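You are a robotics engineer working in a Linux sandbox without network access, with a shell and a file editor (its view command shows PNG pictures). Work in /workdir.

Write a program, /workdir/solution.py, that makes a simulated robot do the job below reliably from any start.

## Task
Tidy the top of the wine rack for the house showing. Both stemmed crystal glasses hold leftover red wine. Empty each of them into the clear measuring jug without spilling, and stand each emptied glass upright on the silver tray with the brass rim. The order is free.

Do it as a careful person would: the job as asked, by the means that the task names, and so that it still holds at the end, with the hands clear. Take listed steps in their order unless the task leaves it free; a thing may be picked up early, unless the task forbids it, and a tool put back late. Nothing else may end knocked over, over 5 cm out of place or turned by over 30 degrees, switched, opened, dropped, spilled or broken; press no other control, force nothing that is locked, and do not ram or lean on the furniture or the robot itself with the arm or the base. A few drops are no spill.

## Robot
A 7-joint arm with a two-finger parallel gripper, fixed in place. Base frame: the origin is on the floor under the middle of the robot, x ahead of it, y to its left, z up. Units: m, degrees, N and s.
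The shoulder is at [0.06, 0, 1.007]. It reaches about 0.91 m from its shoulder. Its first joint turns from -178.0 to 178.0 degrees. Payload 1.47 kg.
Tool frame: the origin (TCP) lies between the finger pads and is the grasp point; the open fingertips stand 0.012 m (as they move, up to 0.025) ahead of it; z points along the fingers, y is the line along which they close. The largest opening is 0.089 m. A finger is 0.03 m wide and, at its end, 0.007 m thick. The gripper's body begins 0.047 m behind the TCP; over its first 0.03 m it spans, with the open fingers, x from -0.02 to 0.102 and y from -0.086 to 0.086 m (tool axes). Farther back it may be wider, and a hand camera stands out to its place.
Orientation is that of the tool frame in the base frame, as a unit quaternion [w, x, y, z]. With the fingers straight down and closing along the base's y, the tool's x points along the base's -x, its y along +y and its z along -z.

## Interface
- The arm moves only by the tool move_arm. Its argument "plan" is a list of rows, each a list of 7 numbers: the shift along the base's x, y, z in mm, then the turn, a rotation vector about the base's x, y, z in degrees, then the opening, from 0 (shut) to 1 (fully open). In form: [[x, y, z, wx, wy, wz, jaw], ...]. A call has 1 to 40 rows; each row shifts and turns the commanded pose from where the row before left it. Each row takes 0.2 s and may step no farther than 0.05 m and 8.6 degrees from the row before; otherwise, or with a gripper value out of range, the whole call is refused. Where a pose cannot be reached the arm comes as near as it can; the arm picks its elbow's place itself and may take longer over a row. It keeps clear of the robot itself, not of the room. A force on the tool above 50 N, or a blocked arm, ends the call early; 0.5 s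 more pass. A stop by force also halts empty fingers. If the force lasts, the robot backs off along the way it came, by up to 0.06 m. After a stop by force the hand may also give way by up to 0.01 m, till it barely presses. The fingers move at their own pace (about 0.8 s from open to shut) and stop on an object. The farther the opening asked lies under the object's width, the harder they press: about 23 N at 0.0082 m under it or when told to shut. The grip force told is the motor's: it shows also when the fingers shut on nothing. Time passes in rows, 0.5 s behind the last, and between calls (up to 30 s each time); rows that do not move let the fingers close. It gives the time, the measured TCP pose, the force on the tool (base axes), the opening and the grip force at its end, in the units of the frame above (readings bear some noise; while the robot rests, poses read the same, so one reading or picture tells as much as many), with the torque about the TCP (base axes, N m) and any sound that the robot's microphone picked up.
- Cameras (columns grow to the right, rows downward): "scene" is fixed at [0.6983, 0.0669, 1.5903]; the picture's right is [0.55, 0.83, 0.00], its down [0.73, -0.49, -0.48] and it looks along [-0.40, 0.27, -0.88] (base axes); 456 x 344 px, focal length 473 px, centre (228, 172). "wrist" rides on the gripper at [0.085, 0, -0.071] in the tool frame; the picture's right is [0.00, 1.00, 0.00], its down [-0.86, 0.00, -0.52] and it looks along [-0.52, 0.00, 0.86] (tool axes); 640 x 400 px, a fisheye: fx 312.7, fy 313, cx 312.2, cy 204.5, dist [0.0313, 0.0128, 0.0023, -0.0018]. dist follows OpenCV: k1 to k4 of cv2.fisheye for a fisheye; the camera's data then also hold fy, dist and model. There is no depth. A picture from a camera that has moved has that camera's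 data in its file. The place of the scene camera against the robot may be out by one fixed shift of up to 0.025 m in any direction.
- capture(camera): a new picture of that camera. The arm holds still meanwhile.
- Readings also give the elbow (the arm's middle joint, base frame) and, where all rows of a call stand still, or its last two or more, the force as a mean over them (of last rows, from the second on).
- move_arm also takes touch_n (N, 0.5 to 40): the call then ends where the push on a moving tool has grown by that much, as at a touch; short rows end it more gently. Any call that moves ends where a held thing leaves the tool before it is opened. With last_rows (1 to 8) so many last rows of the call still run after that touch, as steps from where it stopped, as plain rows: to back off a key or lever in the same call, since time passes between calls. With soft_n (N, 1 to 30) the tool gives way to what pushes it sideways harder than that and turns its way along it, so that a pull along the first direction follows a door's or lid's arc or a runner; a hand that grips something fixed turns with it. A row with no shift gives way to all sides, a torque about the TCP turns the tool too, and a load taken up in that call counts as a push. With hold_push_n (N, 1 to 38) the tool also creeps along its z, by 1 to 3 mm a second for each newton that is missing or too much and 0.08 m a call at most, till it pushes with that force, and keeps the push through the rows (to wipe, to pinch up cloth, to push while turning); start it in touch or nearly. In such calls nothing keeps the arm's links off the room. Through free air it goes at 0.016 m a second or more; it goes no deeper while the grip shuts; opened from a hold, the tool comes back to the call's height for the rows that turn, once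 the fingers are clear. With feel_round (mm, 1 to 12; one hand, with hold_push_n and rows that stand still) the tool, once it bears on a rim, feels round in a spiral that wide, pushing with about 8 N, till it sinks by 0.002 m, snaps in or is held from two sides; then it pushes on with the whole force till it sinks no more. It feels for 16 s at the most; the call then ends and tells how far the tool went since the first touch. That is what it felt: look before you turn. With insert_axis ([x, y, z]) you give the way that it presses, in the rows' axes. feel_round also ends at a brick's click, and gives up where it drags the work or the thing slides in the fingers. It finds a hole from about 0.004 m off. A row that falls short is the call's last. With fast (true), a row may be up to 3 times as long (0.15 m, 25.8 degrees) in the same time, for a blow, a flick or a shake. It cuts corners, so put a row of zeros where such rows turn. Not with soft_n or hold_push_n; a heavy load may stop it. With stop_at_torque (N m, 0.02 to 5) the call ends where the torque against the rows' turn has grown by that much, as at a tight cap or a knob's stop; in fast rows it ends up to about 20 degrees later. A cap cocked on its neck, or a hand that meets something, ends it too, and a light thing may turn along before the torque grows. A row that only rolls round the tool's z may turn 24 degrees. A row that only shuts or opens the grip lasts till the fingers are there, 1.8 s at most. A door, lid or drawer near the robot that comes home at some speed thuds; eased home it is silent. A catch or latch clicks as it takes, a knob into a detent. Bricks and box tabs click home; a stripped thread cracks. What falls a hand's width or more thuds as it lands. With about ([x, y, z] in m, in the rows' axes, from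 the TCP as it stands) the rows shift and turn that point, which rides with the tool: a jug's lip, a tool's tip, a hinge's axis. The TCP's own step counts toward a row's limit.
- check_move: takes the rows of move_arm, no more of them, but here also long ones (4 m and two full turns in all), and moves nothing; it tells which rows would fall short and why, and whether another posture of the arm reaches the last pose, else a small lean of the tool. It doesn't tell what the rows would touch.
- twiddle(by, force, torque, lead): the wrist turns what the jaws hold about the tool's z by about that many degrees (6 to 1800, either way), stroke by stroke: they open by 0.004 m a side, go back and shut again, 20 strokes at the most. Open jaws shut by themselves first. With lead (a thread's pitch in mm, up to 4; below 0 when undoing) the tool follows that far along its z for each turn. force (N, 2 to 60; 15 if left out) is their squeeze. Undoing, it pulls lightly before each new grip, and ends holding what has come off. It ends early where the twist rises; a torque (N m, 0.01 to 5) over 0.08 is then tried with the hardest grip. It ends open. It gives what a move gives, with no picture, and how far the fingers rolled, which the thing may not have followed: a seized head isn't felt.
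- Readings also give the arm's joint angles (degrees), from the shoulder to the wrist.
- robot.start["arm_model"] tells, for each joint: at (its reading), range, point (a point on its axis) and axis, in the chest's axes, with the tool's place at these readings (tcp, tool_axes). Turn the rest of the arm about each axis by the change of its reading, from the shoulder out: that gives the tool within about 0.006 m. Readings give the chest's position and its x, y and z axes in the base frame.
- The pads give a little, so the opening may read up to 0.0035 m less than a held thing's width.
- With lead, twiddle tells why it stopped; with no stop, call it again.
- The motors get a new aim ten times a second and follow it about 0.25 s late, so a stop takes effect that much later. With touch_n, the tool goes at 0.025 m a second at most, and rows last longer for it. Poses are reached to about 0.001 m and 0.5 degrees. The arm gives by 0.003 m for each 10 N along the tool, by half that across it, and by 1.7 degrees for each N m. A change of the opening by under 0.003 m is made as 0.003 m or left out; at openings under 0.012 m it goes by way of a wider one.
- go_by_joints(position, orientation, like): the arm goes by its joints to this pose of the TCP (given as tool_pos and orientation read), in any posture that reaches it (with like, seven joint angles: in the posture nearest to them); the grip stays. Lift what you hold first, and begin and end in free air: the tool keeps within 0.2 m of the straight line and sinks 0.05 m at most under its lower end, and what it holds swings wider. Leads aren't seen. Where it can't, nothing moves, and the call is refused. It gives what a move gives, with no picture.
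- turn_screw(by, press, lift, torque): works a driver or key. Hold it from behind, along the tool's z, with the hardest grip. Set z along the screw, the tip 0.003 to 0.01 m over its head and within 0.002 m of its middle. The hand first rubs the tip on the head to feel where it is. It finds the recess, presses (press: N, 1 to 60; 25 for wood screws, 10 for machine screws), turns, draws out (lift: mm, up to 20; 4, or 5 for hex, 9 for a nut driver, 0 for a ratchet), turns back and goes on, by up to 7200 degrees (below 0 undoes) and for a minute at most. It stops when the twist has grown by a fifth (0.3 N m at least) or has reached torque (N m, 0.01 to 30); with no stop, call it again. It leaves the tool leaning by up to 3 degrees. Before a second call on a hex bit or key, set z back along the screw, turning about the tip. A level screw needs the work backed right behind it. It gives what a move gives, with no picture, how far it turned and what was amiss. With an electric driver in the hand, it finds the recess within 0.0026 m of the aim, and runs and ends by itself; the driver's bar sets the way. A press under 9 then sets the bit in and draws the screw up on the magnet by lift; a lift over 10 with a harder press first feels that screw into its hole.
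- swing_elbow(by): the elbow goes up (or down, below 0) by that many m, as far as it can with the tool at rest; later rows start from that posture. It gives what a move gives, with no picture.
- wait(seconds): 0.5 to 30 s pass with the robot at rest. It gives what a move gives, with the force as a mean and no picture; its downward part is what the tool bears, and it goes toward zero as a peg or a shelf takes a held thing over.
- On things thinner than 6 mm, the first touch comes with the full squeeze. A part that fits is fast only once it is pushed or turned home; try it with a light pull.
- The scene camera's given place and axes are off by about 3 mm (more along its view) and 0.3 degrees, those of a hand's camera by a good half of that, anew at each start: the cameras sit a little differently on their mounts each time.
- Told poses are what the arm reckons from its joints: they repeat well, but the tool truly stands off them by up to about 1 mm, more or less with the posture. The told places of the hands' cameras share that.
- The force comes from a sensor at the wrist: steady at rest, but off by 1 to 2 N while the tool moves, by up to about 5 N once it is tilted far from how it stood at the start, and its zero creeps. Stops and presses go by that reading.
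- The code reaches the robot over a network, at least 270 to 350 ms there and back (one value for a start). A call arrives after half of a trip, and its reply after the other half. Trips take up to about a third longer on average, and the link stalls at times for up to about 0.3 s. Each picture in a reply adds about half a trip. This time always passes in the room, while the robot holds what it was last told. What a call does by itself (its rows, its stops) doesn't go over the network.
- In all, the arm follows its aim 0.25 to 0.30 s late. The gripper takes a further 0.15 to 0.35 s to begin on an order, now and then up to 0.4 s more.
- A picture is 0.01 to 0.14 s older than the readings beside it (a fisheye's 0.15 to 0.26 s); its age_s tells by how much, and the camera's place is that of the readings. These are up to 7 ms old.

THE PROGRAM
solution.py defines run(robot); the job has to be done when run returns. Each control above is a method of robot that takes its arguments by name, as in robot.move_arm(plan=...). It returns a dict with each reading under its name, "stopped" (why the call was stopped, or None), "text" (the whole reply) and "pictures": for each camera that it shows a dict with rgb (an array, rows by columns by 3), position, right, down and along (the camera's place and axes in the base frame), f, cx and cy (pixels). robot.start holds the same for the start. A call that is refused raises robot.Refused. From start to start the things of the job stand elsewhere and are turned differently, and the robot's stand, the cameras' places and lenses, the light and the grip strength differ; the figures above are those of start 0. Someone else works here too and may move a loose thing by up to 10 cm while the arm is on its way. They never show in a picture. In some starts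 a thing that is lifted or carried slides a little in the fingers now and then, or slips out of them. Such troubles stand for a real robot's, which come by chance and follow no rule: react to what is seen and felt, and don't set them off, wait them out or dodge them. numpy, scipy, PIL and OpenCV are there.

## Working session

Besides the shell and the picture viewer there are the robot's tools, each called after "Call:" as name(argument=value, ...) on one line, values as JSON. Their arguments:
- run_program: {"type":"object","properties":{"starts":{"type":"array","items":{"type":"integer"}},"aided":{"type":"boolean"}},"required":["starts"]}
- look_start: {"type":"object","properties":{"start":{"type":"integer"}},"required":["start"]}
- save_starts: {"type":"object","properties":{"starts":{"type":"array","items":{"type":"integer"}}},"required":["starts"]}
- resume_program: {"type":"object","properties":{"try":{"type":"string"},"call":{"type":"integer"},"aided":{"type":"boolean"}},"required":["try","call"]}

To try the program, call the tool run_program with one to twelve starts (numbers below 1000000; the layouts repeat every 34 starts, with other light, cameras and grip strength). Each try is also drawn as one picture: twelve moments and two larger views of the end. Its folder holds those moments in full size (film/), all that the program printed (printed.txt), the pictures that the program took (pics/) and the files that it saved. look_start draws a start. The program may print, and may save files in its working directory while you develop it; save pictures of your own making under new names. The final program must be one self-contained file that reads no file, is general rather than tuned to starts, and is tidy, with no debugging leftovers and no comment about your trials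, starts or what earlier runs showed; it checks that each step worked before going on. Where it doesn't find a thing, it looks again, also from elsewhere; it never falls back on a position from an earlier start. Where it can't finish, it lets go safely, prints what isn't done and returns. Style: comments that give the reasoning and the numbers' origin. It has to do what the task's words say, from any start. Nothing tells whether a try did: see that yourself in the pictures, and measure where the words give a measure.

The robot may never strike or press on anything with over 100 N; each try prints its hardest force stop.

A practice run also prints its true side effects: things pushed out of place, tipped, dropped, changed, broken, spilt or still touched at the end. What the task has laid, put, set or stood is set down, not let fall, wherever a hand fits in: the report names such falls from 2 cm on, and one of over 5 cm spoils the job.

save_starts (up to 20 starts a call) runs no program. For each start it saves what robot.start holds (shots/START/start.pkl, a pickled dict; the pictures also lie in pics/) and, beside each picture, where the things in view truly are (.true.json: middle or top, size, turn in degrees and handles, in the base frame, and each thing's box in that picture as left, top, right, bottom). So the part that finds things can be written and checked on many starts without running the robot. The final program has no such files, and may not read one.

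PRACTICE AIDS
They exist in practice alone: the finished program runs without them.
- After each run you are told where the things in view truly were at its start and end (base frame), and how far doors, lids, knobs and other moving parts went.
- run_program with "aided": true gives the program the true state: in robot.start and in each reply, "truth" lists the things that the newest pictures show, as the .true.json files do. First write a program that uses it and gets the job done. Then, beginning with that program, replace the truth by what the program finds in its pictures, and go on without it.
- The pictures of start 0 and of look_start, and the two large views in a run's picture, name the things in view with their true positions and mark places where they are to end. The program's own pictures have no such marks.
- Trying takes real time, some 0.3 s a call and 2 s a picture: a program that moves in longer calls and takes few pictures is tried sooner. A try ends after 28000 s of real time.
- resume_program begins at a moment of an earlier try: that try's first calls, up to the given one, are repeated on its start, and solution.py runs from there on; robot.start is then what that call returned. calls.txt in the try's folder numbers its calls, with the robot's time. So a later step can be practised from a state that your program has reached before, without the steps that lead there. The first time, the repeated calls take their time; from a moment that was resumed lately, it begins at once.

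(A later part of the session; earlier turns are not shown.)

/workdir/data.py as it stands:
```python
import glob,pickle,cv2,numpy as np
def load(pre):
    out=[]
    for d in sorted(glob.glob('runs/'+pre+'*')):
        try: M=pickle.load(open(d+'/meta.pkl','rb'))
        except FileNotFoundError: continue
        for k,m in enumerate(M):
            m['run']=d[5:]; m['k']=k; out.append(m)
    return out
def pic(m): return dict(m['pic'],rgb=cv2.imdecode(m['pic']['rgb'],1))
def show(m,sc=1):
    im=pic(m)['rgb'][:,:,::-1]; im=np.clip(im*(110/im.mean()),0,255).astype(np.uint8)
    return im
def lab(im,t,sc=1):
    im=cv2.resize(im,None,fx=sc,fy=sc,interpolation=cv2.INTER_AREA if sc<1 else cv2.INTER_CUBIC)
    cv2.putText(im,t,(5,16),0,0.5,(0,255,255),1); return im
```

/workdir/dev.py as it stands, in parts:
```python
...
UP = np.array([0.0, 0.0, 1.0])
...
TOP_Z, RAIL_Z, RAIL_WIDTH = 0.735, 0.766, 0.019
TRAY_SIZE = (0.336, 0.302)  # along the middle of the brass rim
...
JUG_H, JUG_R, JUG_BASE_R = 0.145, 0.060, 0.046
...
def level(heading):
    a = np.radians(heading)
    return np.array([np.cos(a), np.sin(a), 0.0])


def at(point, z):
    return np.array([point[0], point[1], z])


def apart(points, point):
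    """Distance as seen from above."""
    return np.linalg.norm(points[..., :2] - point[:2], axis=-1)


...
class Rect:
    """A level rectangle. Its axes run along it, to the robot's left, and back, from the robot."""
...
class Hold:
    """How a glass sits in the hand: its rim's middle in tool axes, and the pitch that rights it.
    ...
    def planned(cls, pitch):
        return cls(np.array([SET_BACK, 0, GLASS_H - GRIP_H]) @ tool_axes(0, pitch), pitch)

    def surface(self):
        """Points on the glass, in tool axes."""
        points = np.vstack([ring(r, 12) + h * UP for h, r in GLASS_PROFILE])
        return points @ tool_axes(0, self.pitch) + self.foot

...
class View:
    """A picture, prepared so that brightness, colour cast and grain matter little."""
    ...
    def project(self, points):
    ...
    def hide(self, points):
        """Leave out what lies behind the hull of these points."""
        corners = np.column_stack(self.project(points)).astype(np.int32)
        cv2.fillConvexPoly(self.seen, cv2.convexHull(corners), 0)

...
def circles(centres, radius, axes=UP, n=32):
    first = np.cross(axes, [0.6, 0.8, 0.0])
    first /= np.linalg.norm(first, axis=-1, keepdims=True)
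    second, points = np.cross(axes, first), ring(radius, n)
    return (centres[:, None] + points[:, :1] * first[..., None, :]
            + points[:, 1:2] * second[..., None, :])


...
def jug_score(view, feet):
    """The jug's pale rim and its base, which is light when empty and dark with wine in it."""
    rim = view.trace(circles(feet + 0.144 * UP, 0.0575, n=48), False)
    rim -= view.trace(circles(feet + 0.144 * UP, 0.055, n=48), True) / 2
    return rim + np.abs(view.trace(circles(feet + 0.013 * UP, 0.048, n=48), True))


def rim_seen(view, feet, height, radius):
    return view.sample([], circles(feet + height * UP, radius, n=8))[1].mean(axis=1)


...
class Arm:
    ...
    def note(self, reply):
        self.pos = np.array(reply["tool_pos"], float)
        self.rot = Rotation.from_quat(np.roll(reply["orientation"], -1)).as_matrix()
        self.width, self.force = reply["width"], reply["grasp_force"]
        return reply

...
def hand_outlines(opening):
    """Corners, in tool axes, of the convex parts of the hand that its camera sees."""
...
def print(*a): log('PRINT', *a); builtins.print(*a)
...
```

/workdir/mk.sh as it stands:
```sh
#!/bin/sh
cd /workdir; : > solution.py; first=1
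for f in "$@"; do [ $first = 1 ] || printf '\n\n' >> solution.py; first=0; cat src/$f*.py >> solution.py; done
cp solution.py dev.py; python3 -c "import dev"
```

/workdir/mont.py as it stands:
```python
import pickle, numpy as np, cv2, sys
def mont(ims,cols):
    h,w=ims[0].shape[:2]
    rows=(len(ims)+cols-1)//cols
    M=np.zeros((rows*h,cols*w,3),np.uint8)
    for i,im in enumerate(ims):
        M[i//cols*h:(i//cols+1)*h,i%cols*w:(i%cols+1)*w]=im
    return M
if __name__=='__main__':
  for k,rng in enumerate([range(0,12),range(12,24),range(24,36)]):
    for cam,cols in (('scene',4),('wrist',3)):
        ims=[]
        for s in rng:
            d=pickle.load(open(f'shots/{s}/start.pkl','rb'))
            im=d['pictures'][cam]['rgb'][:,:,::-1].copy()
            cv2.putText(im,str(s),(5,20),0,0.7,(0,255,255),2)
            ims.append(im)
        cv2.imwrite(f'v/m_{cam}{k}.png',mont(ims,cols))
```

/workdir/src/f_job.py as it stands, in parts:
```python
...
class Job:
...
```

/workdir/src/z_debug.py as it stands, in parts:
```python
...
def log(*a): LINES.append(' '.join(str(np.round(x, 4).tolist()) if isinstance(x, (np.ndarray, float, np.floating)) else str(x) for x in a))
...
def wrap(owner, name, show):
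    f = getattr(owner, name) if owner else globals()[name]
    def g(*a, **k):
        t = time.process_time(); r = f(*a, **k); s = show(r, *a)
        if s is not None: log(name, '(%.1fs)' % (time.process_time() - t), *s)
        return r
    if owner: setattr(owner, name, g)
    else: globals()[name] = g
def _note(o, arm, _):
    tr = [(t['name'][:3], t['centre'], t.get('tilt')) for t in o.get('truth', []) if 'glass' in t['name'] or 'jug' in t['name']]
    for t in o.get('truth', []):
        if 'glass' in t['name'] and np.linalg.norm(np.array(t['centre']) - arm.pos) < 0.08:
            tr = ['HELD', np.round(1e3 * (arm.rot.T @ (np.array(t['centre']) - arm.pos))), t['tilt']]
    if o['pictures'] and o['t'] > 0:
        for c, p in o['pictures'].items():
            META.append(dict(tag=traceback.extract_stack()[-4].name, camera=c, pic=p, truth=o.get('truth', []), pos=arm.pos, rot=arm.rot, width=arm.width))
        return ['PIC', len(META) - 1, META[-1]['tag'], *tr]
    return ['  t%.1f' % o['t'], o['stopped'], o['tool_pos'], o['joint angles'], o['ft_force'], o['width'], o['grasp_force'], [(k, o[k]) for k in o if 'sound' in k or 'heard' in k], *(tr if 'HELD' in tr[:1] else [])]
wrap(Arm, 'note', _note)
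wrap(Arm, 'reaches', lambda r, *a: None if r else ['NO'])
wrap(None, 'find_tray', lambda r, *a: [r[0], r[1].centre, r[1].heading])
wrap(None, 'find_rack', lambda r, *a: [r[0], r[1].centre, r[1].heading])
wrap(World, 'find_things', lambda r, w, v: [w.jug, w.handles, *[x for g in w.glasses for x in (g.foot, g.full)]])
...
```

Call:
run_program(starts=[0,1,2,3], aided=true)

```text
start 0: the program crashed; ended at 7 s after 2 calls; force stops 0; side effects: none; picture: runs/012_start0/film.png
truly, at the start (base frame, m): crystal wine glass middle [0.461, 0.232, 0.804], turned 135.0 degrees; measuring jug middle [0.581, 0.373, 0.807], turned -47.0 degrees; brass-rimmed tray top [0.341, 0.515, 0.74], turned 135.0 degrees; crystal wine glass middle [0.442, 0.319, 0.804], turned 152.0 degrees
truly, at the end (base frame, m): crystal wine glass middle [0.461, 0.232, 0.804], turned 135.0 degrees; measuring jug middle [0.581, 0.373, 0.807], turned -47.0 degrees; brass-rimmed tray top [0.341, 0.515, 0.74], turned 135.0 degrees; crystal wine glass middle [0.442, 0.319, 0.804], turned 152.0 degrees
Traceback (most recent call last):
  File "solution.py", line 1035, in run
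    try: _run(robot)
         ~~~~^^^^^^^
  File "solution.py", line 980, in run
    job.survey()
    ~~~~~~~~~~^^
  File "solution.py", line 806, in survey
    view = self.past_hand(self.picture())
                          ~~~~~~~~~~~~^^
  File "solution.py", line 774, in picture
    return View(self.arm.note(self.robot.capture(camera=camera))["pictures"][camera])
                ~~~~~~~~~~~~~^^^^^^^^^^^^^^^^^^^^^^^^^^^^^^^^^^^
  File "solution.py", line 1006, in g
    t = time.process_time(); r = f(*a, **k); s = show(r, *a)
                                 ~^^^^^^^^^
  File "solution.py", line 427, in note
    self.pos = np.array(reply["tool_pos"], float)
                        ~~~~~^^^^^^^^^^^^
KeyError: 'tool_pos'

start 1: the program crashed; ended at 7 s after 2 calls; force stops 0; side effects: none; picture: runs/012_start1/film.png
truly, at the start (base frame, m): crystal wine glass middle [0.516, 0.153, 0.804], turned 135.0 degrees; measuring jug middle [0.57, 0.314, 0.807], turned -135.0 degrees; brass-rimmed tray top [0.337, 0.448, 0.74], turned 135.0 degrees; crystal wine glass middle [0.438, 0.252, 0.804], turned 152.0 degrees
truly, at the end (base frame, m): crystal wine glass middle [0.516, 0.153, 0.804], turned 135.0 degrees; measuring jug middle [0.57, 0.314, 0.807], turned -135.0 degrees; brass-rimmed tray top [0.337, 0.448, 0.74], turned 135.0 degrees; crystal wine glass middle [0.438, 0.252, 0.804], turned 152.0 degrees
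Traceback (most recent call last):
  File "solution.py", line 1035, in run
    try: _run(robot)
         ~~~~^^^^^^^
  File "solution.py", line 980, in run
    job.survey()
    ~~~~~~~~~~^^
  File "solution.py", line 806, in survey
    view = self.past_hand(self.picture())
                          ~~~~~~~~~~~~^^
  File "solution.py", line 774, in picture
    return View(self.arm.note(self.robot.capture(camera=camera))["pictures"][camera])
                ~~~~~~~~~~~~~^^^^^^^^^^^^^^^^^^^^^^^^^^^^^^^^^^^
  File "solution.py", line 1006, in g
    t = time.process_time(); r = f(*a, **k); s = show(r, *a)
                                 ~^^^^^^^^^
  File "solution.py", line 427, in note
    self.pos = np.array(reply["tool_pos"], float)
                        ~~~~~^^^^^^^^^^^^
KeyError: 'tool_pos'

start 2: the program crashed; ended at 7 s after 2 calls; force stops 0; side effects: none; picture: runs/012_start2/film.png
truly, at the start (base frame, m): crystal wine glass middle [0.47, 0.152, 0.804], turned 135.0 degrees; measuring jug middle [0.584, 0.301, 0.807], turned -135.0 degrees; brass-rimmed tray top [0.35, 0.435, 0.74], turned 135.0 degrees; crystal wine glass middle [0.451, 0.239, 0.804], turned 152.0 degrees
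truly, at the end (base frame, m): crystal wine glass middle [0.47, 0.152, 0.804], turned 135.0 degrees; measuring jug middle [0.584, 0.301, 0.807], turned -135.0 degrees; brass-rimmed tray top [0.35, 0.435, 0.74], turned 135.0 degrees; crystal wine glass middle [0.451, 0.239, 0.804], turned 152.0 degrees; brass-rimmed tray middle [0.35, 0.435, 0.75], turned 135.0 degrees
Traceback (most recent call last):
  File "solution.py", line 1035, in run
    try: _run(robot)
         ~~~~^^^^^^^
  File "solution.py", line 980, in run
    job.survey()
    ~~~~~~~~~~^^
  File "solution.py", line 806, in survey
    view = self.past_hand(self.picture())
                          ~~~~~~~~~~~~^^
  File "solution.py", line 774, in picture
    return View(self.arm.note(self.robot.capture(camera=camera))["pictures"][camera])
                ~~~~~~~~~~~~~^^^^^^^^^^^^^^^^^^^^^^^^^^^^^^^^^^^
  File "solution.py", line 1006, in g
    t = time.process_time(); r = f(*a, **k); s = show(r, *a)
                                 ~^^^^^^^^^
  File "solution.py", line 427, in note
    self.pos = np.array(reply["tool_pos"], float)
                        ~~~~~^^^^^^^^^^^^
KeyError: 'tool_pos'

start 3: the program crashed; ended at 8 s after 2 calls; force stops 0; side effects: none; picture: runs/012_start3/film.png
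truly, at the start (base frame, m): crystal wine glass middle [0.57, 0.194, 0.804], turned 135.0 degrees; measuring jug middle [0.683, 0.343, 0.807], turned -135.0 degrees; brass-rimmed tray top [0.441, 0.499, 0.74], turned -46.0 degrees; crystal wine glass middle [0.551, 0.281, 0.804], turned 152.0 degrees
truly, at the end (base frame, m): crystal wine glass middle [0.57, 0.194, 0.804], turned 135.0 degrees; measuring jug middle [0.683, 0.343, 0.807], turned -135.0 degrees; brass-rimmed tray top [0.441, 0.499, 0.74], turned -46.0 degrees; crystal wine glass middle [0.551, 0.281, 0.804], turned 152.0 degrees; brass-rimmed tray middle [0.441, 0.499, 0.75], turned -46.0 degrees
Traceback (most recent call last):
  File "solution.py", line 1035, in run
    try: _run(robot)
         ~~~~^^^^^^^
  File "solution.py", line 980, in run
    job.survey()
    ~~~~~~~~~~^^
  File "solution.py", line 806, in survey
    view = self.past_hand(self.picture())
                          ~~~~~~~~~~~~^^
  File "solution.py", line 774, in picture
    return View(self.arm.note(self.robot.capture(camera=camera))["pictures"][camera])
                ~~~~~~~~~~~~~^^^^^^^^^^^^^^^^^^^^^^^^^^^^^^^^^^^
  File "solution.py", line 1006, in g
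    t = time.process_time(); r = f(*a, **k); s = show(r, *a)
                                 ~^^^^^^^^^
  File "solution.py", line 427, in note
    self.pos = np.array(reply["tool_pos"], float)
                        ~~~~~^^^^^^^^^^^^
KeyError: 'tool_pos'
```

```bash
cd /workdir && python3 - <<'EOF'
import re
p='src/f_job.py'; s=open(p).read()
s=s.replace('View(self.arm.note(self.robot.capture(camera=camera))["pictures"][camera])','View(self.robot.capture(camera=camera)["pictures"][camera])')
open(p,'w').write(s)
p='src/z_debug.py'; s=open(p).read()
s=s.replace("    if o['pictures'] and o['t'] > 0:","    if 'tool_pos' not in o:").replace("extract_stack()[-4]","extract_stack()[-3]")
s=s.replace("wrap(Arm, 'note', _note)","""wrap(Arm, 'note', _note)
def _picture(self, camera='wrist'):
    o = self.robot.capture(camera=camera); log(*_note(o, self.arm, None)); return View(o['pictures'][camera])
Job.picture = _picture""")
open(p,'w').write(s)
EOF
./mk.sh a_ b_ c_ d_ e_ f_ z_; wc -l src/*
```

```text
  142 src/a_base.py
  118 src/b_view.py
  129 src/c_find.py
  118 src/d_arm.py
  214 src/e_plan.py
  265 src/f_job.py
   44 src/z_debug.py
 1030 total
```

Call:
run_program(starts=[0,2], aided=true)

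```text
start 0: the program ran to its end; ended at 544 s after 202 calls; force stops 0; side effects: none; picture: runs/013_start0/film.png
truly, at the start (base frame, m): crystal wine glass middle [0.461, 0.232, 0.804], turned 135.0 degrees; measuring jug middle [0.581, 0.373, 0.807], turned -47.0 degrees; brass-rimmed tray top [0.341, 0.515, 0.74], turned 135.0 degrees; crystal wine glass middle [0.442, 0.319, 0.804], turned 152.0 degrees
truly, at the end (base frame, m): crystal wine glass middle [0.252, 0.517, 0.808], turned 134.0 degrees; measuring jug middle [0.581, 0.373, 0.807], turned -47.0 degrees; brass-rimmed tray top [0.341, 0.515, 0.74], turned 135.0 degrees; crystal wine glass middle [0.343, 0.421, 0.808], turned 180.0 degrees
Starting the step afresh: the glass has slid in the fingers
Starting the step afresh: things no longer stand where they were seen
Starting the step afresh: things no longer stand where they were seen
Starting the step afresh: things no longer stand where they were seen
Starting the step afresh: things no longer stand where they were seen
Starting the step afresh: things no longer stand where they were seen
Both glasses are empty and stand on the tray.

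start 2: the program ran to its end; ended at 848 s after 339 calls; force stops 0; side effects: none; picture: runs/013_start2/film.png
truly, at the start (base frame, m): crystal wine glass middle [0.47, 0.152, 0.804], turned 135.0 degrees; measuring jug middle [0.584, 0.301, 0.807], turned -135.0 degrees; brass-rimmed tray top [0.35, 0.435, 0.74], turned 135.0 degrees; crystal wine glass middle [0.451, 0.239, 0.804], turned 152.0 degrees
truly, at the end (base frame, m): crystal wine glass middle [0.304, 0.482, 0.808], turned 129.0 degrees; measuring jug middle [0.584, 0.301, 0.807], turned -135.0 degrees; brass-rimmed tray top [0.35, 0.435, 0.74], turned 135.0 degrees; crystal wine glass middle [0.448, 0.235, 0.804], turned 159.0 degrees; brass-rimmed tray middle [0.35, 0.435, 0.75], turned 135.0 degrees
Starting the step afresh: the glass is no longer in the hand
Starting the step afresh: things no longer stand where they were seen
Starting the step afresh: things no longer stand where they were seen
Starting the step afresh: things no longer stand where they were seen
Starting the step afresh: things no longer stand where they were seen
Starting the step afresh: things no longer stand where they were seen
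Starting the step afresh: things no longer stand where they were seen
Starting the step afresh: things no longer stand where they were seen
Starting the step afresh: things no longer stand where they were seen
Starting the step afresh: things no longer stand where they were seen
Starting the step afresh: things no longer stand where they were seen
Starting the step afresh: things no longer stand where they were seen
Starting the step afresh: things no longer stand where they were seen
Starting the step afresh: things no longer stand where they were seen
Not done. At the last look: glasses still to do: 1; glasses not found upright: 0.
```

```bash
cd /workdir && head -125 runs/013_start0/log.txt | cut -c1-230
```

```text
note (0.0s)   t0.0 None [0.312, 0.221, 1.1722] [44.7, -23.7, -2.4, 106.0, -1.0, 97.8, -137.6] [0.0, 0.0, 0.0] 0.0887 0.0 []
find_tray (1.0s) 0.1625 [0.335, 0.495, 0.0] 135.0
find_tray (1.1s) 0.3005 [0.343, 0.513, 0.0] 135.0
find_rack (0.2s) 0.1491 [0.415, 0.435, 0.0] 135.0
find_rack (0.2s) 0.1057 [0.419, 0.449, 0.0] 135.0
note (0.0s)   t5.7 None [0.3793, 0.2482, 1.1162] [31.9, -35.9, 0.7, 135.2, 14.2, 53.4, -28.0] [0.3, 0.0, 0.0] 0.0887 0.1 []
PIC 0 survey ('cry', [0.461, 0.232, 0.804], 0) ('mea', [0.581, 0.373, 0.807], 0) ('cry', [0.442, 0.319, 0.804], 0)
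find_tray (0.2s) 0.3186 [0.339, 0.515, 0.0] 135.0
find_rack (0.2s) 0.1588 [0.413, 0.449, 0.0] 135.5
note (0.0s)   t8.9 None [0.5433, 0.1928, 1.0359] [13.7, -0.8, -2.5, 112.6, 32.2, 61.1, -83.3] [0.2, -0.2, -0.1] 0.0887 0.1 []
PIC 1 survey ('cry', [0.461, 0.232, 0.804], 0) ('mea', [0.581, 0.373, 0.807], 0) ('cry', [0.442, 0.319, 0.804], 0)
find_things (1.7s) [0.5673, 0.3806, 0.735] [316] [0.4588, 0.2295, 0.735] True [0.4404, 0.3198, 0.735] True
plan_grasps (0.2s) 64 [0.4588, 0.2295, 0.735] 114.8977 25
note (0.0s)   t16.3 None [0.473, 0.1993, 0.9167] [4.7, 21.4, -5.6, 113.6, 56.7, 89.8, -141.4] [0.3, 0.0, 0.1] 0.0821 0.1 []
PIC 2 take ('cry', [0.461, 0.232, 0.804], 0) ('mea', [0.581, 0.373, 0.807], 0) ('cry', [0.442, 0.319, 0.804], 0)
changed (0.2s) False
note (0.0s)   t18.9 None [0.4608, 0.2257, 0.9074] [6.9, 20.4, -4.0, 116.6, 58.5, 86.1, -141.0] [0.3, -0.1, -0.1] 0.0821 0.0 []
note (0.0s)   t23.6 None [0.4613, 0.2264, 0.8321] [6.4, 30.3, -2.8, 115.6, 60.1, 81.6, -148.2] [0.1, 0.2, 0.0] 0.0821 0.1 [] HELD [-23.0, 2.0, 16.0] 0
PIC 3 take HELD [-23.0, 2.0, 16.0] 0
fit_hold (0.8s) 1.5647 rim [-0.2, 0.2, -3.0] dh -1.1 dpitch 0.0
note (0.0s)   t27.6 None [0.4617, 0.2264, 0.8324] [6.4, 30.3, -2.8, 115.5, 60.1, 81.7, -148.1] [0.3, 0.1, 0.1] 0.058 22.4 [] HELD [-23.0, 1.0, 17.0] 1
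plan_ease (0.0s) [0.005, 0.0, 0.0]
note (0.0s)   t31.7 None [0.4653, 0.226, 0.8716] [6.0, 25.3, -2.7, 115.6, 59.0, 83.7, -144.2] [0.1, 0.0, -1.9] 0.0592 22.5 [] HELD [-28.0, 0.0, 19.0] 1
PIC 4 look_at_glass HELD [-28.0, 0.0, 19.0] 1
fit_hold (0.7s) 1.6766 rim [-4.5, -1.2, 2.3] dh 5.1 dpitch -0.4
note (0.0s)   t36.2 None [0.4658, 0.2261, 1.0078] [4.6, 11.7, -2.5, 112.2, 57.1, 93.3, -130.0] [0.1, -0.1, -1.9] 0.0592 23.2 [] HELD [-27.0, 0.0, 19.0] 0
PIC 5 look_at_glass HELD [-28.0, 0.0, 19.0] 0
fit_hold (0.7s) 1.7661 rim [-5.1, -1.2, 2.7] dh 5.8 dpitch 0.2
wine_left (0.0s) True
plan_pours (0.3s) 4 66.8648
note (0.0s)   t42.8 None [0.4716, 0.3896, 1.0105] [20.2, -0.7, 13.2, 127.6, 88.0, 39.7, -86.7] [0.1, -0.3, -2.0] 0.0592 23.7 [] HELD [-27.0, -0.0, 19.0] 25
PIC 6 look_at_glass HELD [-28.0, -1.0, 19.0] 25
fit_hold (0.6s) 1.689 rim [-3.7, -0.7, 3.0] dh 4.6 dpitch 0.1
changed (0.0s) False
note (0.0s)   t49.7 None [0.5099, 0.3833, 0.9476] [13.0, 21.8, 9.2, 111.1, 77.1, 64.9, -53.1] [0.3, -0.1, -1.7] 0.0592 22.7 [] HELD [-27.0, -0.0, 19.0] 68
note (0.0s)   t56.8 None [0.5349, 0.3807, 0.9653] [6.2, 39.0, 11.0, 94.8, 79.6, 88.4, -14.4] [0.1, 0.0, -1.5] 0.0592 22.9 [] HELD [-28.0, -1.0, 20.0] 115
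note (0.0s)   t64.4 None [0.4712, 0.3908, 1.0067] [22.9, -2.9, 16.6, 130.8, 111.4, 26.7, -125.2] [0.3, 0.1, -1.6] 0.0569 21.0 [] HELD [-21.0, 1.0, 18.0] 2
PIC 7 look_at_glass HELD [-20.0, 1.0, 18.0] 2
fit_hold (0.7s) 1.9283 rim [2.1, -0.8, 4.2] dh 0.3 dpitch 3.3
wine_left (0.0s) False
find_tray (0.2s) 0.1126 [0.333, 0.513, 0.0] 134.5
plan_places (0.1s) 21 [0.2517, 0.5172, 0.74] 109.6556
note (0.0s)   t73.1 None [0.2551, 0.5095, 0.8775] [31.8, 15.5, 24.1, 131.7, 102.7, 44.8, -144.8] [-0.1, -0.1, -1.3] 0.0569 19.8 [] HELD [-21.0, 1.0, 18.0] 1
note (0.0s)   t78.7 stopped in row 24: the force on the tool changed by as much as was asked; the commanded pose now lies on the row's line, as far along as the tool got [0.2541, 0.509, 0.8354] [32.2, 22.6, 23.2, 130.2, 105.6, 45.
note (0.0s)   t80.8 None [0.2548, 0.5087, 0.8354] [32.1, 22.6, 23.2, 130.2, 105.4, 45.1, -152.8] [0.0, 0.0, 0.0] 0.0824 0.0 [] HELD [-21.0, 0.0, 19.0] 0
note (0.0s)   t84.8 None [0.2547, 0.5087, 1.0019] [30.3, -1.9, 24.4, 131.5, 91.5, 48.7, -122.5] [0.0, -0.1, -0.3] 0.0824 0.1 []
note (0.0s)   t87.8 None [0.3784, 0.2618, 1.1161] [34.5, -34.3, 0.3, 134.2, 12.9, 52.6, -26.2] [0.0, 0.2, -0.3] 0.0824 0.0 []
PIC 8 survey ('cry', [0.252, 0.517, 0.808], 0) ('mea', [0.581, 0.373, 0.807], 0) ('cry', [0.442, 0.319, 0.804], 0)
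find_tray (0.3s) 0.2929 [0.337, 0.515, 0.0] 135.0
find_rack (0.2s) 0.1573 [0.413, 0.449, 0.0] 135.5
note (0.0s)   t91.3 None [0.5434, 0.193, 1.0358] [12.3, -0.9, -1.2, 112.8, 32.6, 60.9, -83.8] [0.1, 0.0, -0.2] 0.0824 0.0 []
PIC 9 survey ('cry', [0.252, 0.517, 0.808], 0) ('mea', [0.581, 0.373, 0.807], 0) ('cry', [0.442, 0.319, 0.804], 0)
find_things (1.4s) [0.5682, 0.3807, 0.735] [316] [0.4406, 0.3195, 0.735] True [0.2508, 0.5152, 0.74] False
plan_grasps (0.1s) 38 [0.4406, 0.3195, 0.735] 104.9903 25
note (0.0s)   t97.9 None [0.4491, 0.287, 0.9174] [12.4, 12.9, -0.8, 126.2, 70.6, 73.6, -136.8] [0.1, 0.1, -0.2] 0.0824 0.0 []
PIC 10 take ('cry', [0.252, 0.517, 0.808], 0) ('mea', [0.581, 0.373, 0.807], 0) ('cry', [0.442, 0.319, 0.804], 0)
changed (0.2s) False
note (0.0s)   t100.3 None [0.441, 0.3132, 0.9065] [14.5, 14.1, 1.2, 126.6, 73.5, 70.3, -137.5] [-0.1, 0.0, -0.2] 0.0824 0.1 []
note (0.0s)   t105.0 None [0.4415, 0.3129, 0.8329] [14.0, 24.4, 2.1, 125.6, 77.5, 67.3, -147.4] [-0.2, 0.0, -0.4] 0.0824 0.1 [] HELD [-24.0, 2.0, 17.0] 0
PIC 11 take HELD [-24.0, 2.0, 17.0] 0
fit_hold (0.5s) 1.7533 rim [-1.0, 0.5, -2.2] dh -0.0 dpitch -0.6
note (0.0s)   t108.6 None [0.4418, 0.3129, 0.8334] [13.9, 24.3, 2.1, 125.6, 77.5, 67.3, -147.3] [0.3, 0.2, -0.2] 0.058 22.6 [] HELD [-24.0, 1.0, 18.0] 1
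plan_ease (0.0s) [0.0, 0.0, 0.0]
note (0.0s)   t112.7 None [0.4407, 0.3135, 0.8717] [13.9, 18.6, 2.2, 126.6, 75.3, 68.4, -142.7] [-0.3, 0.1, -2.3] 0.0569 21.2 [] HELD [-21.0, 1.0, 17.0] 2
PIC 12 look_at_glass HELD [-21.0, 1.0, 17.0] 2
fit_hold (0.5s) 1.8049 rim [2.8, -0.8, 1.9] dh -1.8 dpitch -0.6
note (0.0s)   t117.0 None [0.4406, 0.3135, 1.0005] [13.0, 3.4, 2.0, 124.9, 69.7, 74.6, -126.0] [0.1, -0.1, -2.0] 0.0569 20.4 [] HELD [-21.0, -0.0, 17.0] 2
PIC 13 look_at_glass HELD [-21.0, -0.0, 17.0] 2
fit_hold (0.5s) 1.8273 rim [2.7, -1.3, 1.8] dh -1.8 dpitch -1.1
wine_left (0.0s) True
plan_pours (0.3s) 4 76.8252
note (0.0s)   t122.2 None [0.4692, 0.3703, 1.0043] [18.6, 1.7, 8.2, 125.5, 79.3, 52.3, -88.5] [0.1, 0.1, -2.0] 0.0556 12.8 [] HELD [-17.0, -0.0, 15.0] 26
PIC 14 look_at_glass HELD [-17.0, -0.0, 16.0] 26
fit_hold (0.6s) 1.573 rim [8.6, -0.9, 3.1] dh -6.8 dpitch -2.8
note (0.0s)   t125.8 None [0.468, 0.3713, 1.0002] [20.9, -2.7, 10.7, 132.5, 97.5, 40.8, -122.6] [0.0, 0.0, -1.8] 0.0556 12.8 [] HELD [-18.0, 1.0, 15.0] 5
PRINT Starting the step afresh: the glass has slid in the fingers
plan_places (0.1s) 12 [0.3405, 0.4337, 0.74] 112.0904
note (0.0s)   t130.9 None [0.4431, 0.307, 0.8661] [12.0, 19.8, 3.0, 126.2, 74.9, 69.1, -143.1] [0.1, 0.0, -1.7] 0.0553 12.5 [] HELD [-18.0, 1.0, 15.0] 7
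note (0.0s)   t135.8 stopped in row 20: the force on the tool changed by as much as was asked; the commanded pose now lies on the row's line, as far along as the tool got [0.4431, 0.3077, 0.8291] [12.1, 24.9, 3.4, 125.4, 76.4, 67.
note (0.0s)   t137.9 None [0.4432, 0.3074, 0.8295] [12.1, 24.8, 3.4, 125.4, 76.3, 67.0, -147.6] [0.5, -0.5, 1.8] 0.0821 0.0 [] HELD [-24.0, 2.0, 8.0] 0
note (0.0s)   t141.8 None [0.4433, 0.3075, 1.0018] [10.8, 3.4, 3.3, 124.6, 69.2, 75.3, -125.7] [0.0, 0.1, -0.3] 0.0821 0.1 []
note (0.0s)   t144.8 None [0.3783, 0.2623, 1.116] [34.5, -34.4, 0.3, 134.3, 13.1, 52.5, -26.1] [-0.1, 0.2, -0.2] 0.0821 0.1 []
PIC 15 survey ('cry', [0.252, 0.517, 0.808], 0) ('mea', [0.581, 0.373, 0.807], 0) ('cry', [0.446, 0.305, 0.804], 0)
find_tray (0.4s) 0.3044 [0.339, 0.515, 0.0] 135.0
find_rack (0.2s) 0.1588 [0.415, 0.451, 0.0] 135.5
note (0.0s)   t148.3 None [0.5451, 0.195, 1.0357] [13.3, -0.3, -2.0, 112.0, 32.2, 61.1, -83.3] [0.0, -0.1, -0.6] 0.0821 0.0 []
PIC 16 survey ('cry', [0.252, 0.517, 0.808], 0) ('mea', [0.581, 0.373, 0.807], 0) ('cry', [0.446, 0.305, 0.804], 0)
find_things (2.3s) [0.5684, 0.3808, 0.735] [316] [0.4463, 0.3038, 0.735] True [0.2503, 0.5164, 0.74] False
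plan_grasps (0.1s) 44 [0.4463, 0.3038, 0.735] 113.1644 25
note (0.0s)   t156.1 None [0.4597, 0.2729, 0.9174] [10.1, 18.7, -1.1, 117.9, 63.4, 81.2, -137.8] [-0.1, -0.1, 0.0] 0.0821 0.0 []
PIC 17 take ('cry', [0.252, 0.517, 0.808], 0) ('mea', [0.581, 0.373, 0.807], 0) ('cry', [0.446, 0.305, 0.804], 0)
changed (0.2s) False
note (0.0s)   t158.8 None [0.4451, 0.2994, 0.9068] [12.2, 18.8, 0.8, 119.8, 65.5, 78.0, -138.3] [-0.1, -0.1, -0.1] 0.0821 0.1 []
note (0.0s)   t163.4 None [0.4454, 0.2987, 0.8321] [11.8, 28.4, 1.7, 119.1, 67.9, 73.5, -146.3] [-0.2, -0.1, 0.2] 0.0821 0.0 [] HELD [-23.0, 3.0, 17.0] 0
PIC 18 take HELD [-23.0, 3.0, 17.0] 0
fit_hold (0.8s) 1.7575 rim [-0.3, 1.1, -3.0] dh -1.0 dpitch -1.2
note (0.0s)   t167.5 None [0.4457, 0.2987, 0.8325] [12.0, 28.3, 1.7, 118.9, 67.7, 73.5, -145.6] [0.1, 0.1, 0.1] 0.0583 22.4 [] HELD [-24.0, 2.0, 17.0] 1
plan_ease (0.0s) [0.0, 0.0, 0.0]
note (0.0s)   t171.4 None [0.4454, 0.2992, 0.8719] [11.5, 23.1, 1.8, 119.6, 66.3, 75.7, -142.0] [-0.1, 0.0, -1.8] 0.0583 22.5 [] HELD [-23.0, 1.0, 17.0] 1
PIC 19 look_at_glass HELD [-23.0, 1.0, 17.0] 1
fit_hold (0.9s) 1.7475 rim [-0.1, -2.4, 0.3] dh 0.2 dpitch 1.1
note (0.0s)   t176.2 None [0.4452, 0.2984, 1.0015] [10.1, 9.1, 1.9, 117.3, 63.2, 83.7, -127.4] [-0.1, 0.1, -2.0] 0.0583 22.3 [] HELD [-23.0, 1.0, 17.0] 1
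PIC 20 look_at_glass HELD [-24.0, 1.0, 17.0] 1
fit_hold (0.8s) 1.8221 rim [-0.4, -2.0, 0.5] dh 0.6 dpitch 1.3
wine_left (0.0s) True
plan_pours (0.4s) 4 76.8184
note (0.0s)   t182.2 None [0.47, 0.3739, 1.0059] [17.9, 1.8, 9.4, 125.0, 79.0, 51.7, -88.2] [0.0, 0.1, -1.9] 0.0583 21.9 [] HELD [-23.0, 1.0, 16.0] 24
PIC 21 look_at_glass HELD [-23.0, 0.0, 17.0] 24
fit_hold (0.7s) 1.7323 rim [0.8, -1.9, 0.3] dh -0.6 dpitch 0.6
changed (0.1s) True
note (0.0s)   t186.2 None [0.4697, 0.3743, 1.002] [20.1, -2.4, 11.9, 132.0, 98.2, 40.3, -122.5] [-0.1, -0.1, -1.9] 0.0583 22.1 [] HELD [-23.0, 1.0, 17.0] 1
PRINT Starting the step afresh: things no longer stand where they were seen
plan_places (0.1s) 15 [0.3425, 0.4337, 0.74] 111.9045
note (0.0s)   t191.8 None [0.4452, 0.2987, 0.8717] [10.0, 23.0, 3.5, 119.9, 66.0, 74.9, -141.8] [-0.2, 0.1, -1.8] 0.0576 20.7 [] HELD [-22.0, 1.0, 17.0] 1
note (0.0s)   t197.3 stopped in row 23: the force on the tool changed by as much as was asked; the commanded pose now lies on the row's line, as far along as the tool got [0.4462, 0.299, 0.8305] [9.8, 28.7, 4.0, 118.9, 67.0, 72.6,
note (0.0s)   t199.4 None [0.4461, 0.2991, 0.8305] [9.8, 28.7, 4.0, 118.9, 67.0, 72.6, -146.0] [-0.2, 0.0, -0.1] 0.0821 0.1 [] HELD [-21.0, 0.0, 17.0] 0
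note (0.0s)   t203.3 None [0.446, 0.2988, 1.0024] [8.0, 8.9, 4.3, 117.3, 63.0, 83.2, -127.0] [-0.2, 0.1, -0.3] 0.0821 0.0 []
note (0.0s)   t206.4 None [0.3806, 0.2638, 1.116] [34.5, -34.0, 0.3, 134.2, 13.2, 52.0, -26.4] [-0.1, 0.2, -0.4] 0.0821 0.0 []
PIC 22 survey ('cry', [0.252, 0.517, 0.808], 0) ('mea', [0.581, 0.373, 0.807], 0) ('cry', [0.444, 0.305, 0.804], 0)
find_tray (0.3s) 0.2971 [0.339, 0.515, 0.0] 135.0
find_rack (0.3s) 0.1561 [0.415, 0.451, 0.0] 135.0
note (0.0s)   t209.9 None [0.5431, 0.194, 1.0357] [14.3, -1.1, -2.8, 113.1, 32.3, 60.3, -82.9] [-0.1, 0.2, 0.0] 0.0821 0.1 []
PIC 23 survey ('cry', [0.252, 0.517, 0.808], 0) ('mea', [0.581, 0.373, 0.807], 0) ('cry', [0.444, 0.305, 0.804], 0)
find_things (2.3s) [0.5684, 0.3809, 0.735] [316] [0.4441, 0.3034, 0.735] True [0.2506, 0.5146, 0.74] False
plan_grasps (0.1s) 45 [0.4441, 0.3034, 0.735] 118.2857 25
```

```bash
cd /workdir && head -85 runs/013_start2/log.txt | cut -c1-230
```

```text
note (0.0s)   t0.0 None [0.388, -0.0563, 1.1662] [-82.1, -41.6, 41.4, 105.8, 27.2, 105.9, 139.4] [0.0, 0.0, 0.0] 0.0888 0.1 []
find_tray (1.0s) 0.1868 [0.345, 0.448, 0.0] 135.5
find_tray (1.1s) 0.2733 [0.348, 0.435, 0.0] 135.0
find_rack (0.2s) 0.1399 [0.378, 0.429, 0.0] 135.0
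find_rack (0.2s) 0.0729 [0.366, 0.401, 0.0] 134.5
note (0.0s)   t6.7 None [0.3421, 0.2428, 1.1157] [35.3, -43.3, 0.5, 139.8, 11.8, 55.2, -23.5] [0.2, 0.5, -0.1] 0.0888 0.0 []
PIC 0 survey ('cry', [0.47, 0.152, 0.804], 0) ('mea', [0.584, 0.301, 0.807], 0) ('cry', [0.451, 0.239, 0.804], 0)
find_tray (0.3s) 0.3452 [0.35, 0.439, 0.0] 135.0
find_rack (0.2s) 0.1403 [0.382, 0.419, 0.0] 135.0
note (0.0s)   t9.9 None [0.5098, 0.1621, 1.0362] [8.4, -8.2, -0.5, 120.2, 32.5, 62.2, -86.2] [0.1, 1.0, 0.0] 0.0888 0.1 []
PIC 1 survey ('cry', [0.47, 0.152, 0.804], 0) ('mea', [0.584, 0.301, 0.807], 0) ('cry', [0.451, 0.239, 0.804], 0)
find_things (1.8s) [0.5936, 0.3118, 0.735] [224] [0.4726, 0.155, 0.735] True [0.454, 0.242, 0.735] True
plan_grasps (0.2s) 64 [0.4726, 0.155, 0.735] 105.609 25
note (0.0s)   t16.9 None [0.4817, 0.1233, 0.9172] [-0.5, 18.9, -11.2, 117.2, 56.7, 91.0, -142.7] [-0.1, 1.7, 1.1] 0.0821 0.0 []
PIC 2 take ('cry', [0.47, 0.152, 0.804], 0) ('mea', [0.584, 0.301, 0.807], 0) ('cry', [0.451, 0.239, 0.804], 0)
changed (0.1s) False
note (0.0s)   t19.2 None [0.4704, 0.147, 0.9069] [1.2, 18.0, -9.7, 120.6, 58.4, 87.9, -143.8] [-0.1, 1.4, 1.1] 0.0821 0.0 []
note (0.0s)   t23.8 None [0.4699, 0.148, 0.8317] [0.8, 27.2, -8.3, 120.5, 60.7, 82.4, -151.0] [0.5, 0.9, 0.8] 0.0821 0.1 [] HELD [-23.0, 1.0, 15.0] 0
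PIC 3 take HELD [-23.0, 1.0, 15.0] 0
fit_hold (0.8s) 1.5328 rim [1.0, 0.5, -1.9] dh -1.7 dpitch 0.2
note (0.0s)   t27.1 None [0.4701, 0.1479, 0.832] [0.8, 27.2, -8.3, 120.5, 60.7, 82.5, -151.0] [1.2, 1.5, 1.3] 0.058 20.6 [] HELD [-24.0, 0.0, 16.0] 1
plan_ease (0.0s) [-0.0057, 0.0139, 0.0]
note (0.0s)   t31.7 None [0.4655, 0.1619, 0.8718] [1.6, 20.9, -7.5, 122.4, 60.3, 83.6, -147.1] [-0.2, 1.6, -1.0] 0.058 20.3 [] HELD [-23.0, -1.0, 16.0] 1
PIC 4 look_at_glass HELD [-23.0, -1.0, 16.0] 1
fit_hold (0.7s) 1.6715 rim [0.0, -2.0, 0.7] dh 0.3 dpitch 0.9
note (0.0s)   t36.1 None [0.465, 0.1621, 1.0018] [0.6, 6.9, -7.7, 119.5, 57.6, 92.5, -132.4] [0.3, 1.4, -0.9] 0.058 20.5 [] HELD [-23.0, 0.0, 16.0] 1
PIC 5 look_at_glass HELD [-23.0, 0.0, 16.0] 1
fit_hold (0.6s) 1.7599 rim [-0.5, -1.8, 1.2] dh 1.0 dpitch 0.8
wine_left (0.0s) True
plan_pours (0.4s) 4 70.3084
note (0.0s)   t42.3 None [0.4955, 0.3159, 1.006] [13.6, -1.2, 6.6, 128.4, 79.7, 52.4, -89.0] [0.0, 1.0, -1.4] 0.0568 17.4 [] HELD [-21.0, -1.0, 14.0] 25
PIC 6 look_at_glass HELD [-21.0, -1.0, 14.0] 25
fit_hold (0.6s) 1.5407 rim [3.8, -2.0, 1.7] dh -2.9 dpitch -2.0
changed (0.0s) False
note (0.0s)   t49.5 None [0.5289, 0.31, 0.949] [10.5, 23.2, 1.0, 108.0, 70.6, 77.2, -54.7] [0.6, 1.6, -0.5] 0.0568 17.5 [] HELD [-21.0, -1.0, 14.0] 68
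note (0.0s)   t56.5 None [0.5541, 0.3081, 0.9623] [3.8, 42.6, 3.8, 88.4, 75.0, 100.3, -13.7] [-0.5, 2.4, 0.0] 0.0568 17.4 [] HELD [-23.0, -0.0, 15.0] 115
note (0.0s)   t64.4 None [0.4948, 0.3164, 1.0017] [15.8, -5.4, 9.1, 135.2, 97.4, 41.3, -122.2] [0.7, 1.1, -1.5] 0.0568 17.4 [] HELD [-21.0, -1.0, 14.0] 2
PIC 7 look_at_glass HELD [-21.0, 0.0, 14.0] 2
fit_hold (0.6s) 1.9012 rim [2.4, -1.6, 2.4] dh -0.9 dpitch 2.0
wine_left (0.0s) False
find_tray (0.2s) 0.1043 [0.348, 0.437, 0.0] 134.5
plan_places (0.1s) 23 [0.3059, 0.4798, 0.74] 102.8649
note (0.0s)   t72.7 None [0.3077, 0.4723, 0.8761] [27.6, 13.5, 20.6, 134.1, 103.7, 46.5, -145.5] [0.1, 1.7, -0.8] 0.0536 9.7 [] HELD [-15.0, -2.0, 13.0] 6
note (0.0s)   t79.1 stopped in row 28: the held thing left the tool; the commanded pose is now the measured one [0.3071, 0.4731, 0.8235] [31.2, 22.1, 16.6, 132.2, 108.4, 47.8, -155.0] [0.5, 1.6, 0.3] 0.0499 0.3 [] HELD [-10.0, -1.
PRINT Starting the step afresh: the glass is no longer in the hand
note (0.0s)   t81.2 None [0.307, 0.4731, 0.8235] [31.2, 22.1, 16.6, 132.2, 108.4, 47.8, -155.0] [0.4, 1.5, 0.9] 0.0821 0.0 [] HELD [-10.0, -1.0, 15.0] 0
note (0.0s)   t85.2 None [0.3074, 0.4731, 1.0027] [30.0, -4.2, 17.8, 133.9, 92.1, 48.7, -122.6] [0.3, 2.0, 0.9] 0.0821 0.1 []
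note (0.0s)   t88.2 None [0.346, 0.2316, 1.1158] [33.2, -43.8, 0.2, 140.0, 12.9, 56.1, -26.2] [0.6, 0.5, -0.6] 0.0821 0.1 []
PIC 8 survey ('cry', [0.304, 0.482, 0.808], 0) ('mea', [0.584, 0.301, 0.807], 0) ('cry', [0.451, 0.239, 0.804], 0)
find_tray (0.3s) 0.3343 [0.35, 0.439, 0.0] 135.0
find_rack (0.3s) 0.1594 [0.382, 0.419, 0.0] 135.0
note (0.0s)   t91.6 None [0.5101, 0.162, 1.0359] [8.7, -8.2, -0.7, 120.3, 32.5, 61.9, -86.2] [0.5, 0.9, -0.2] 0.0821 0.0 []
PIC 9 survey ('cry', [0.304, 0.482, 0.808], 0) ('mea', [0.584, 0.301, 0.807], 0) ('cry', [0.451, 0.239, 0.804], 0)
find_things (1.5s) [0.5934, 0.3128, 0.735] [224] [0.3062, 0.4845, 0.74] False [0.4487, 0.2417, 0.735] True
plan_grasps (0.1s) 32 [0.4487, 0.2417, 0.735] 91.8772 25
note (0.0s)   t98.0 None [0.4497, 0.2081, 0.9176] [10.2, 4.5, -9.1, 137.3, 73.4, 71.8, -139.0] [0.1, 1.0, 0.5] 0.0821 0.0 []
PIC 10 take ('cry', [0.304, 0.482, 0.808], 0) ('mea', [0.584, 0.301, 0.807], 0) ('cry', [0.451, 0.239, 0.804], 0)
changed (0.1s) False
note (0.0s)   t100.3 None [0.4482, 0.2367, 0.9063] [12.4, 5.9, -6.7, 137.8, 78.3, 68.5, -140.6] [-0.1, 1.2, 0.5] 0.0821 0.1 []
note (0.0s)   t104.8 None [0.4482, 0.2362, 0.8331] [12.0, 17.4, -5.7, 136.2, 83.0, 66.8, -150.9] [0.3, 1.4, 0.4] 0.0821 0.0 [] HELD [-25.0, 3.0, 15.0] 0
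PIC 11 take HELD [-25.0, 3.0, 15.0] 0
fit_hold (0.5s) 1.733 rim [-1.1, 2.4, -2.4] dh -0.0 dpitch 0.0
note (0.0s)   t107.8 None [0.4485, 0.2359, 0.8335] [12.0, 17.4, -5.7, 136.2, 83.0, 66.8, -151.0] [1.3, 1.3, 1.5] 0.0589 22.0 [] HELD [-24.0, 1.0, 15.0] 2
plan_ease (0.0s) [0.005, 0.0, 0.0]
note (0.0s)   t111.9 None [0.4534, 0.2366, 0.871] [11.7, 12.2, -5.9, 136.2, 80.5, 68.0, -145.5] [0.4, 1.4, -1.7] 0.0589 22.7 [] HELD [-25.0, 1.0, 15.0] 1
PIC 12 look_at_glass HELD [-25.0, 1.0, 15.0] 1
fit_hold (0.6s) 1.7198 rim [0.7, -3.7, 1.1] dh -0.2 dpitch 0.0
note (0.0s)   t116.2 None [0.4533, 0.2361, 1.0026] [11.2, -5.4, -6.1, 134.7, 71.8, 71.7, -125.6] [0.5, 1.5, -1.2] 0.0589 22.4 [] HELD [-24.0, -0.0, 16.0] 1
PIC 13 look_at_glass HELD [-24.0, -0.0, 16.0] 1
fit_hold (0.5s) 1.7315 rim [0.7, -4.0, 1.4] dh -0.0 dpitch 0.3
wine_left (0.0s) True
plan_pours (0.3s) 4 70.3979
note (0.0s)   t121.2 None [0.4956, 0.3164, 1.0058] [17.3, -0.8, 2.5, 128.1, 79.6, 53.2, -89.2] [0.8, 1.4, -1.4] 0.0589 22.9 [] HELD [-25.0, -0.0, 15.0] 24
PIC 14 look_at_glass HELD [-25.0, -0.0, 16.0] 24
fit_hold (0.6s) 1.6855 rim [0.6, -3.5, 0.6] dh -0.3 dpitch 0.1
changed (0.1s) True
note (0.0s)   t124.8 None [0.4939, 0.3172, 1.0018] [19.9, -5.6, 5.5, 135.3, 97.7, 40.3, -122.4] [0.5, 1.1, -1.6] 0.0589 22.6 [] HELD [-25.0, 0.0, 15.0] 1
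PRINT Starting the step afresh: things no longer stand where they were seen
plan_places (0.1s) 17 [0.3535, 0.3577, 0.74] 120.6335
note (0.0s)   t129.8 None [0.4541, 0.2367, 0.8723] [10.6, 12.2, -4.8, 136.0, 80.0, 67.9, -145.4] [0.2, 1.4, -1.2] 0.0589 22.3 [] HELD [-25.0, 1.0, 15.0] 1
note (0.0s)   t134.9 stopped in row 22: the force on the tool changed by as much as was asked; the commanded pose now lies on the row's line, as far along as the tool got [0.453, 0.2364, 0.8331] [10.2, 18.5, -4.2, 134.9, 82.6, 67.
note (0.0s)   t136.8 None [0.453, 0.2364, 0.8331] [10.2, 18.5, -4.2, 135.0, 82.6, 67.3, -151.0] [0.1, 1.5, 0.5] 0.0821 0.1 [] HELD [-25.0, 2.0, 15.0] 0
note (0.0s)   t140.7 None [0.4533, 0.236, 1.0019] [9.7, -5.2, -4.7, 134.5, 71.7, 72.0, -125.9] [0.3, 1.3, 0.3] 0.0821 0.1 []
note (0.0s)   t143.6 None [0.3461, 0.2322, 1.1162] [33.4, -43.6, 0.1, 139.8, 12.8, 56.3, -25.9] [0.6, 0.4, -0.4] 0.0821 0.1 []
PIC 15 survey ('cry', [0.304, 0.482, 0.808], 0) ('mea', [0.584, 0.301, 0.807], 0) ('cry', [0.455, 0.24, 0.804], 0)
```

```bash
cd /workdir && cat > t27.py <<'EOF'
from dev import *
from builtins import print
from data import *
from mont import mont
import sys
D=load(sys.argv[1]); ims=[]
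def jugxy(t): return np.array(t['centre'][:2])-0.0125*level(t['yaw'])[:2]
for k in eval(sys.argv[2]):
    m=D[k]; T=[t for n in D[:k+1] for t in n['truth']]
    tt=[t for t in T if 'tray' in t['name']][-1]; tj=[t for t in T if 'jug' in t['name']][-1]
    tray=Rect(tt.get('top',tt.get('centre')),tt['yaw'],TRAY_SIZE)
    v=View(pic(m))
    for p in hand_outlines(m['width'])+[Hold.planned(25).surface()]: v.hide(p@m['rot'].T+m['pos'])
    J=at(jugxy(tj),TOP_Z); a=np.arange(-.11,.11,.003); P=J+np.stack(np.meshgrid(a,a,0.),-1).reshape(-1,3); d=apart(P,J); S=jug_score(v,P)
    e=np.argmax(np.where((d>.015)&(d<.11),S,-1))
    print(k,'seen',rim_seen(v,J[None],JUG_H,JUG_R),S[d<.012].max(),S[e],P[e]-J)
    im=show(m).copy(); im[v.seen<1]=im[v.seen<1]//2+np.array([0,40,0],np.uint8)
    for f,c in((J,(0,255,0)),(P[e],(0,0,255))):
        for h,r in((.144,.0575),(.013,.048)):
            u,w=v.project(circles(f[None]+h*UP,r)[0])
            for x,y in zip(u,w): cv2.circle(im,(int(x),int(y)),1,c,-1)
    ims.append(im)
cv2.imwrite('v/a.png',mont(ims,2))
EOF
python3 t27.py 013_start2 "[6,14,21,28]"
```

```text
6 seen [0.625] 0.8395171179018038 0.4109767301526802 [0.016 0.016 0.   ]
14 seen [0.625] 0.7915566603291289 0.3509805788475784 [0.001 0.022 0.   ]
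21 seen [0.625] 0.8384278617936562 0.3392566859062667 [0.061 0.082 0.   ]
28 seen [0.625] 0.8271735076468021 0.34221889273448175 [0.001 0.022 0.   ]
```

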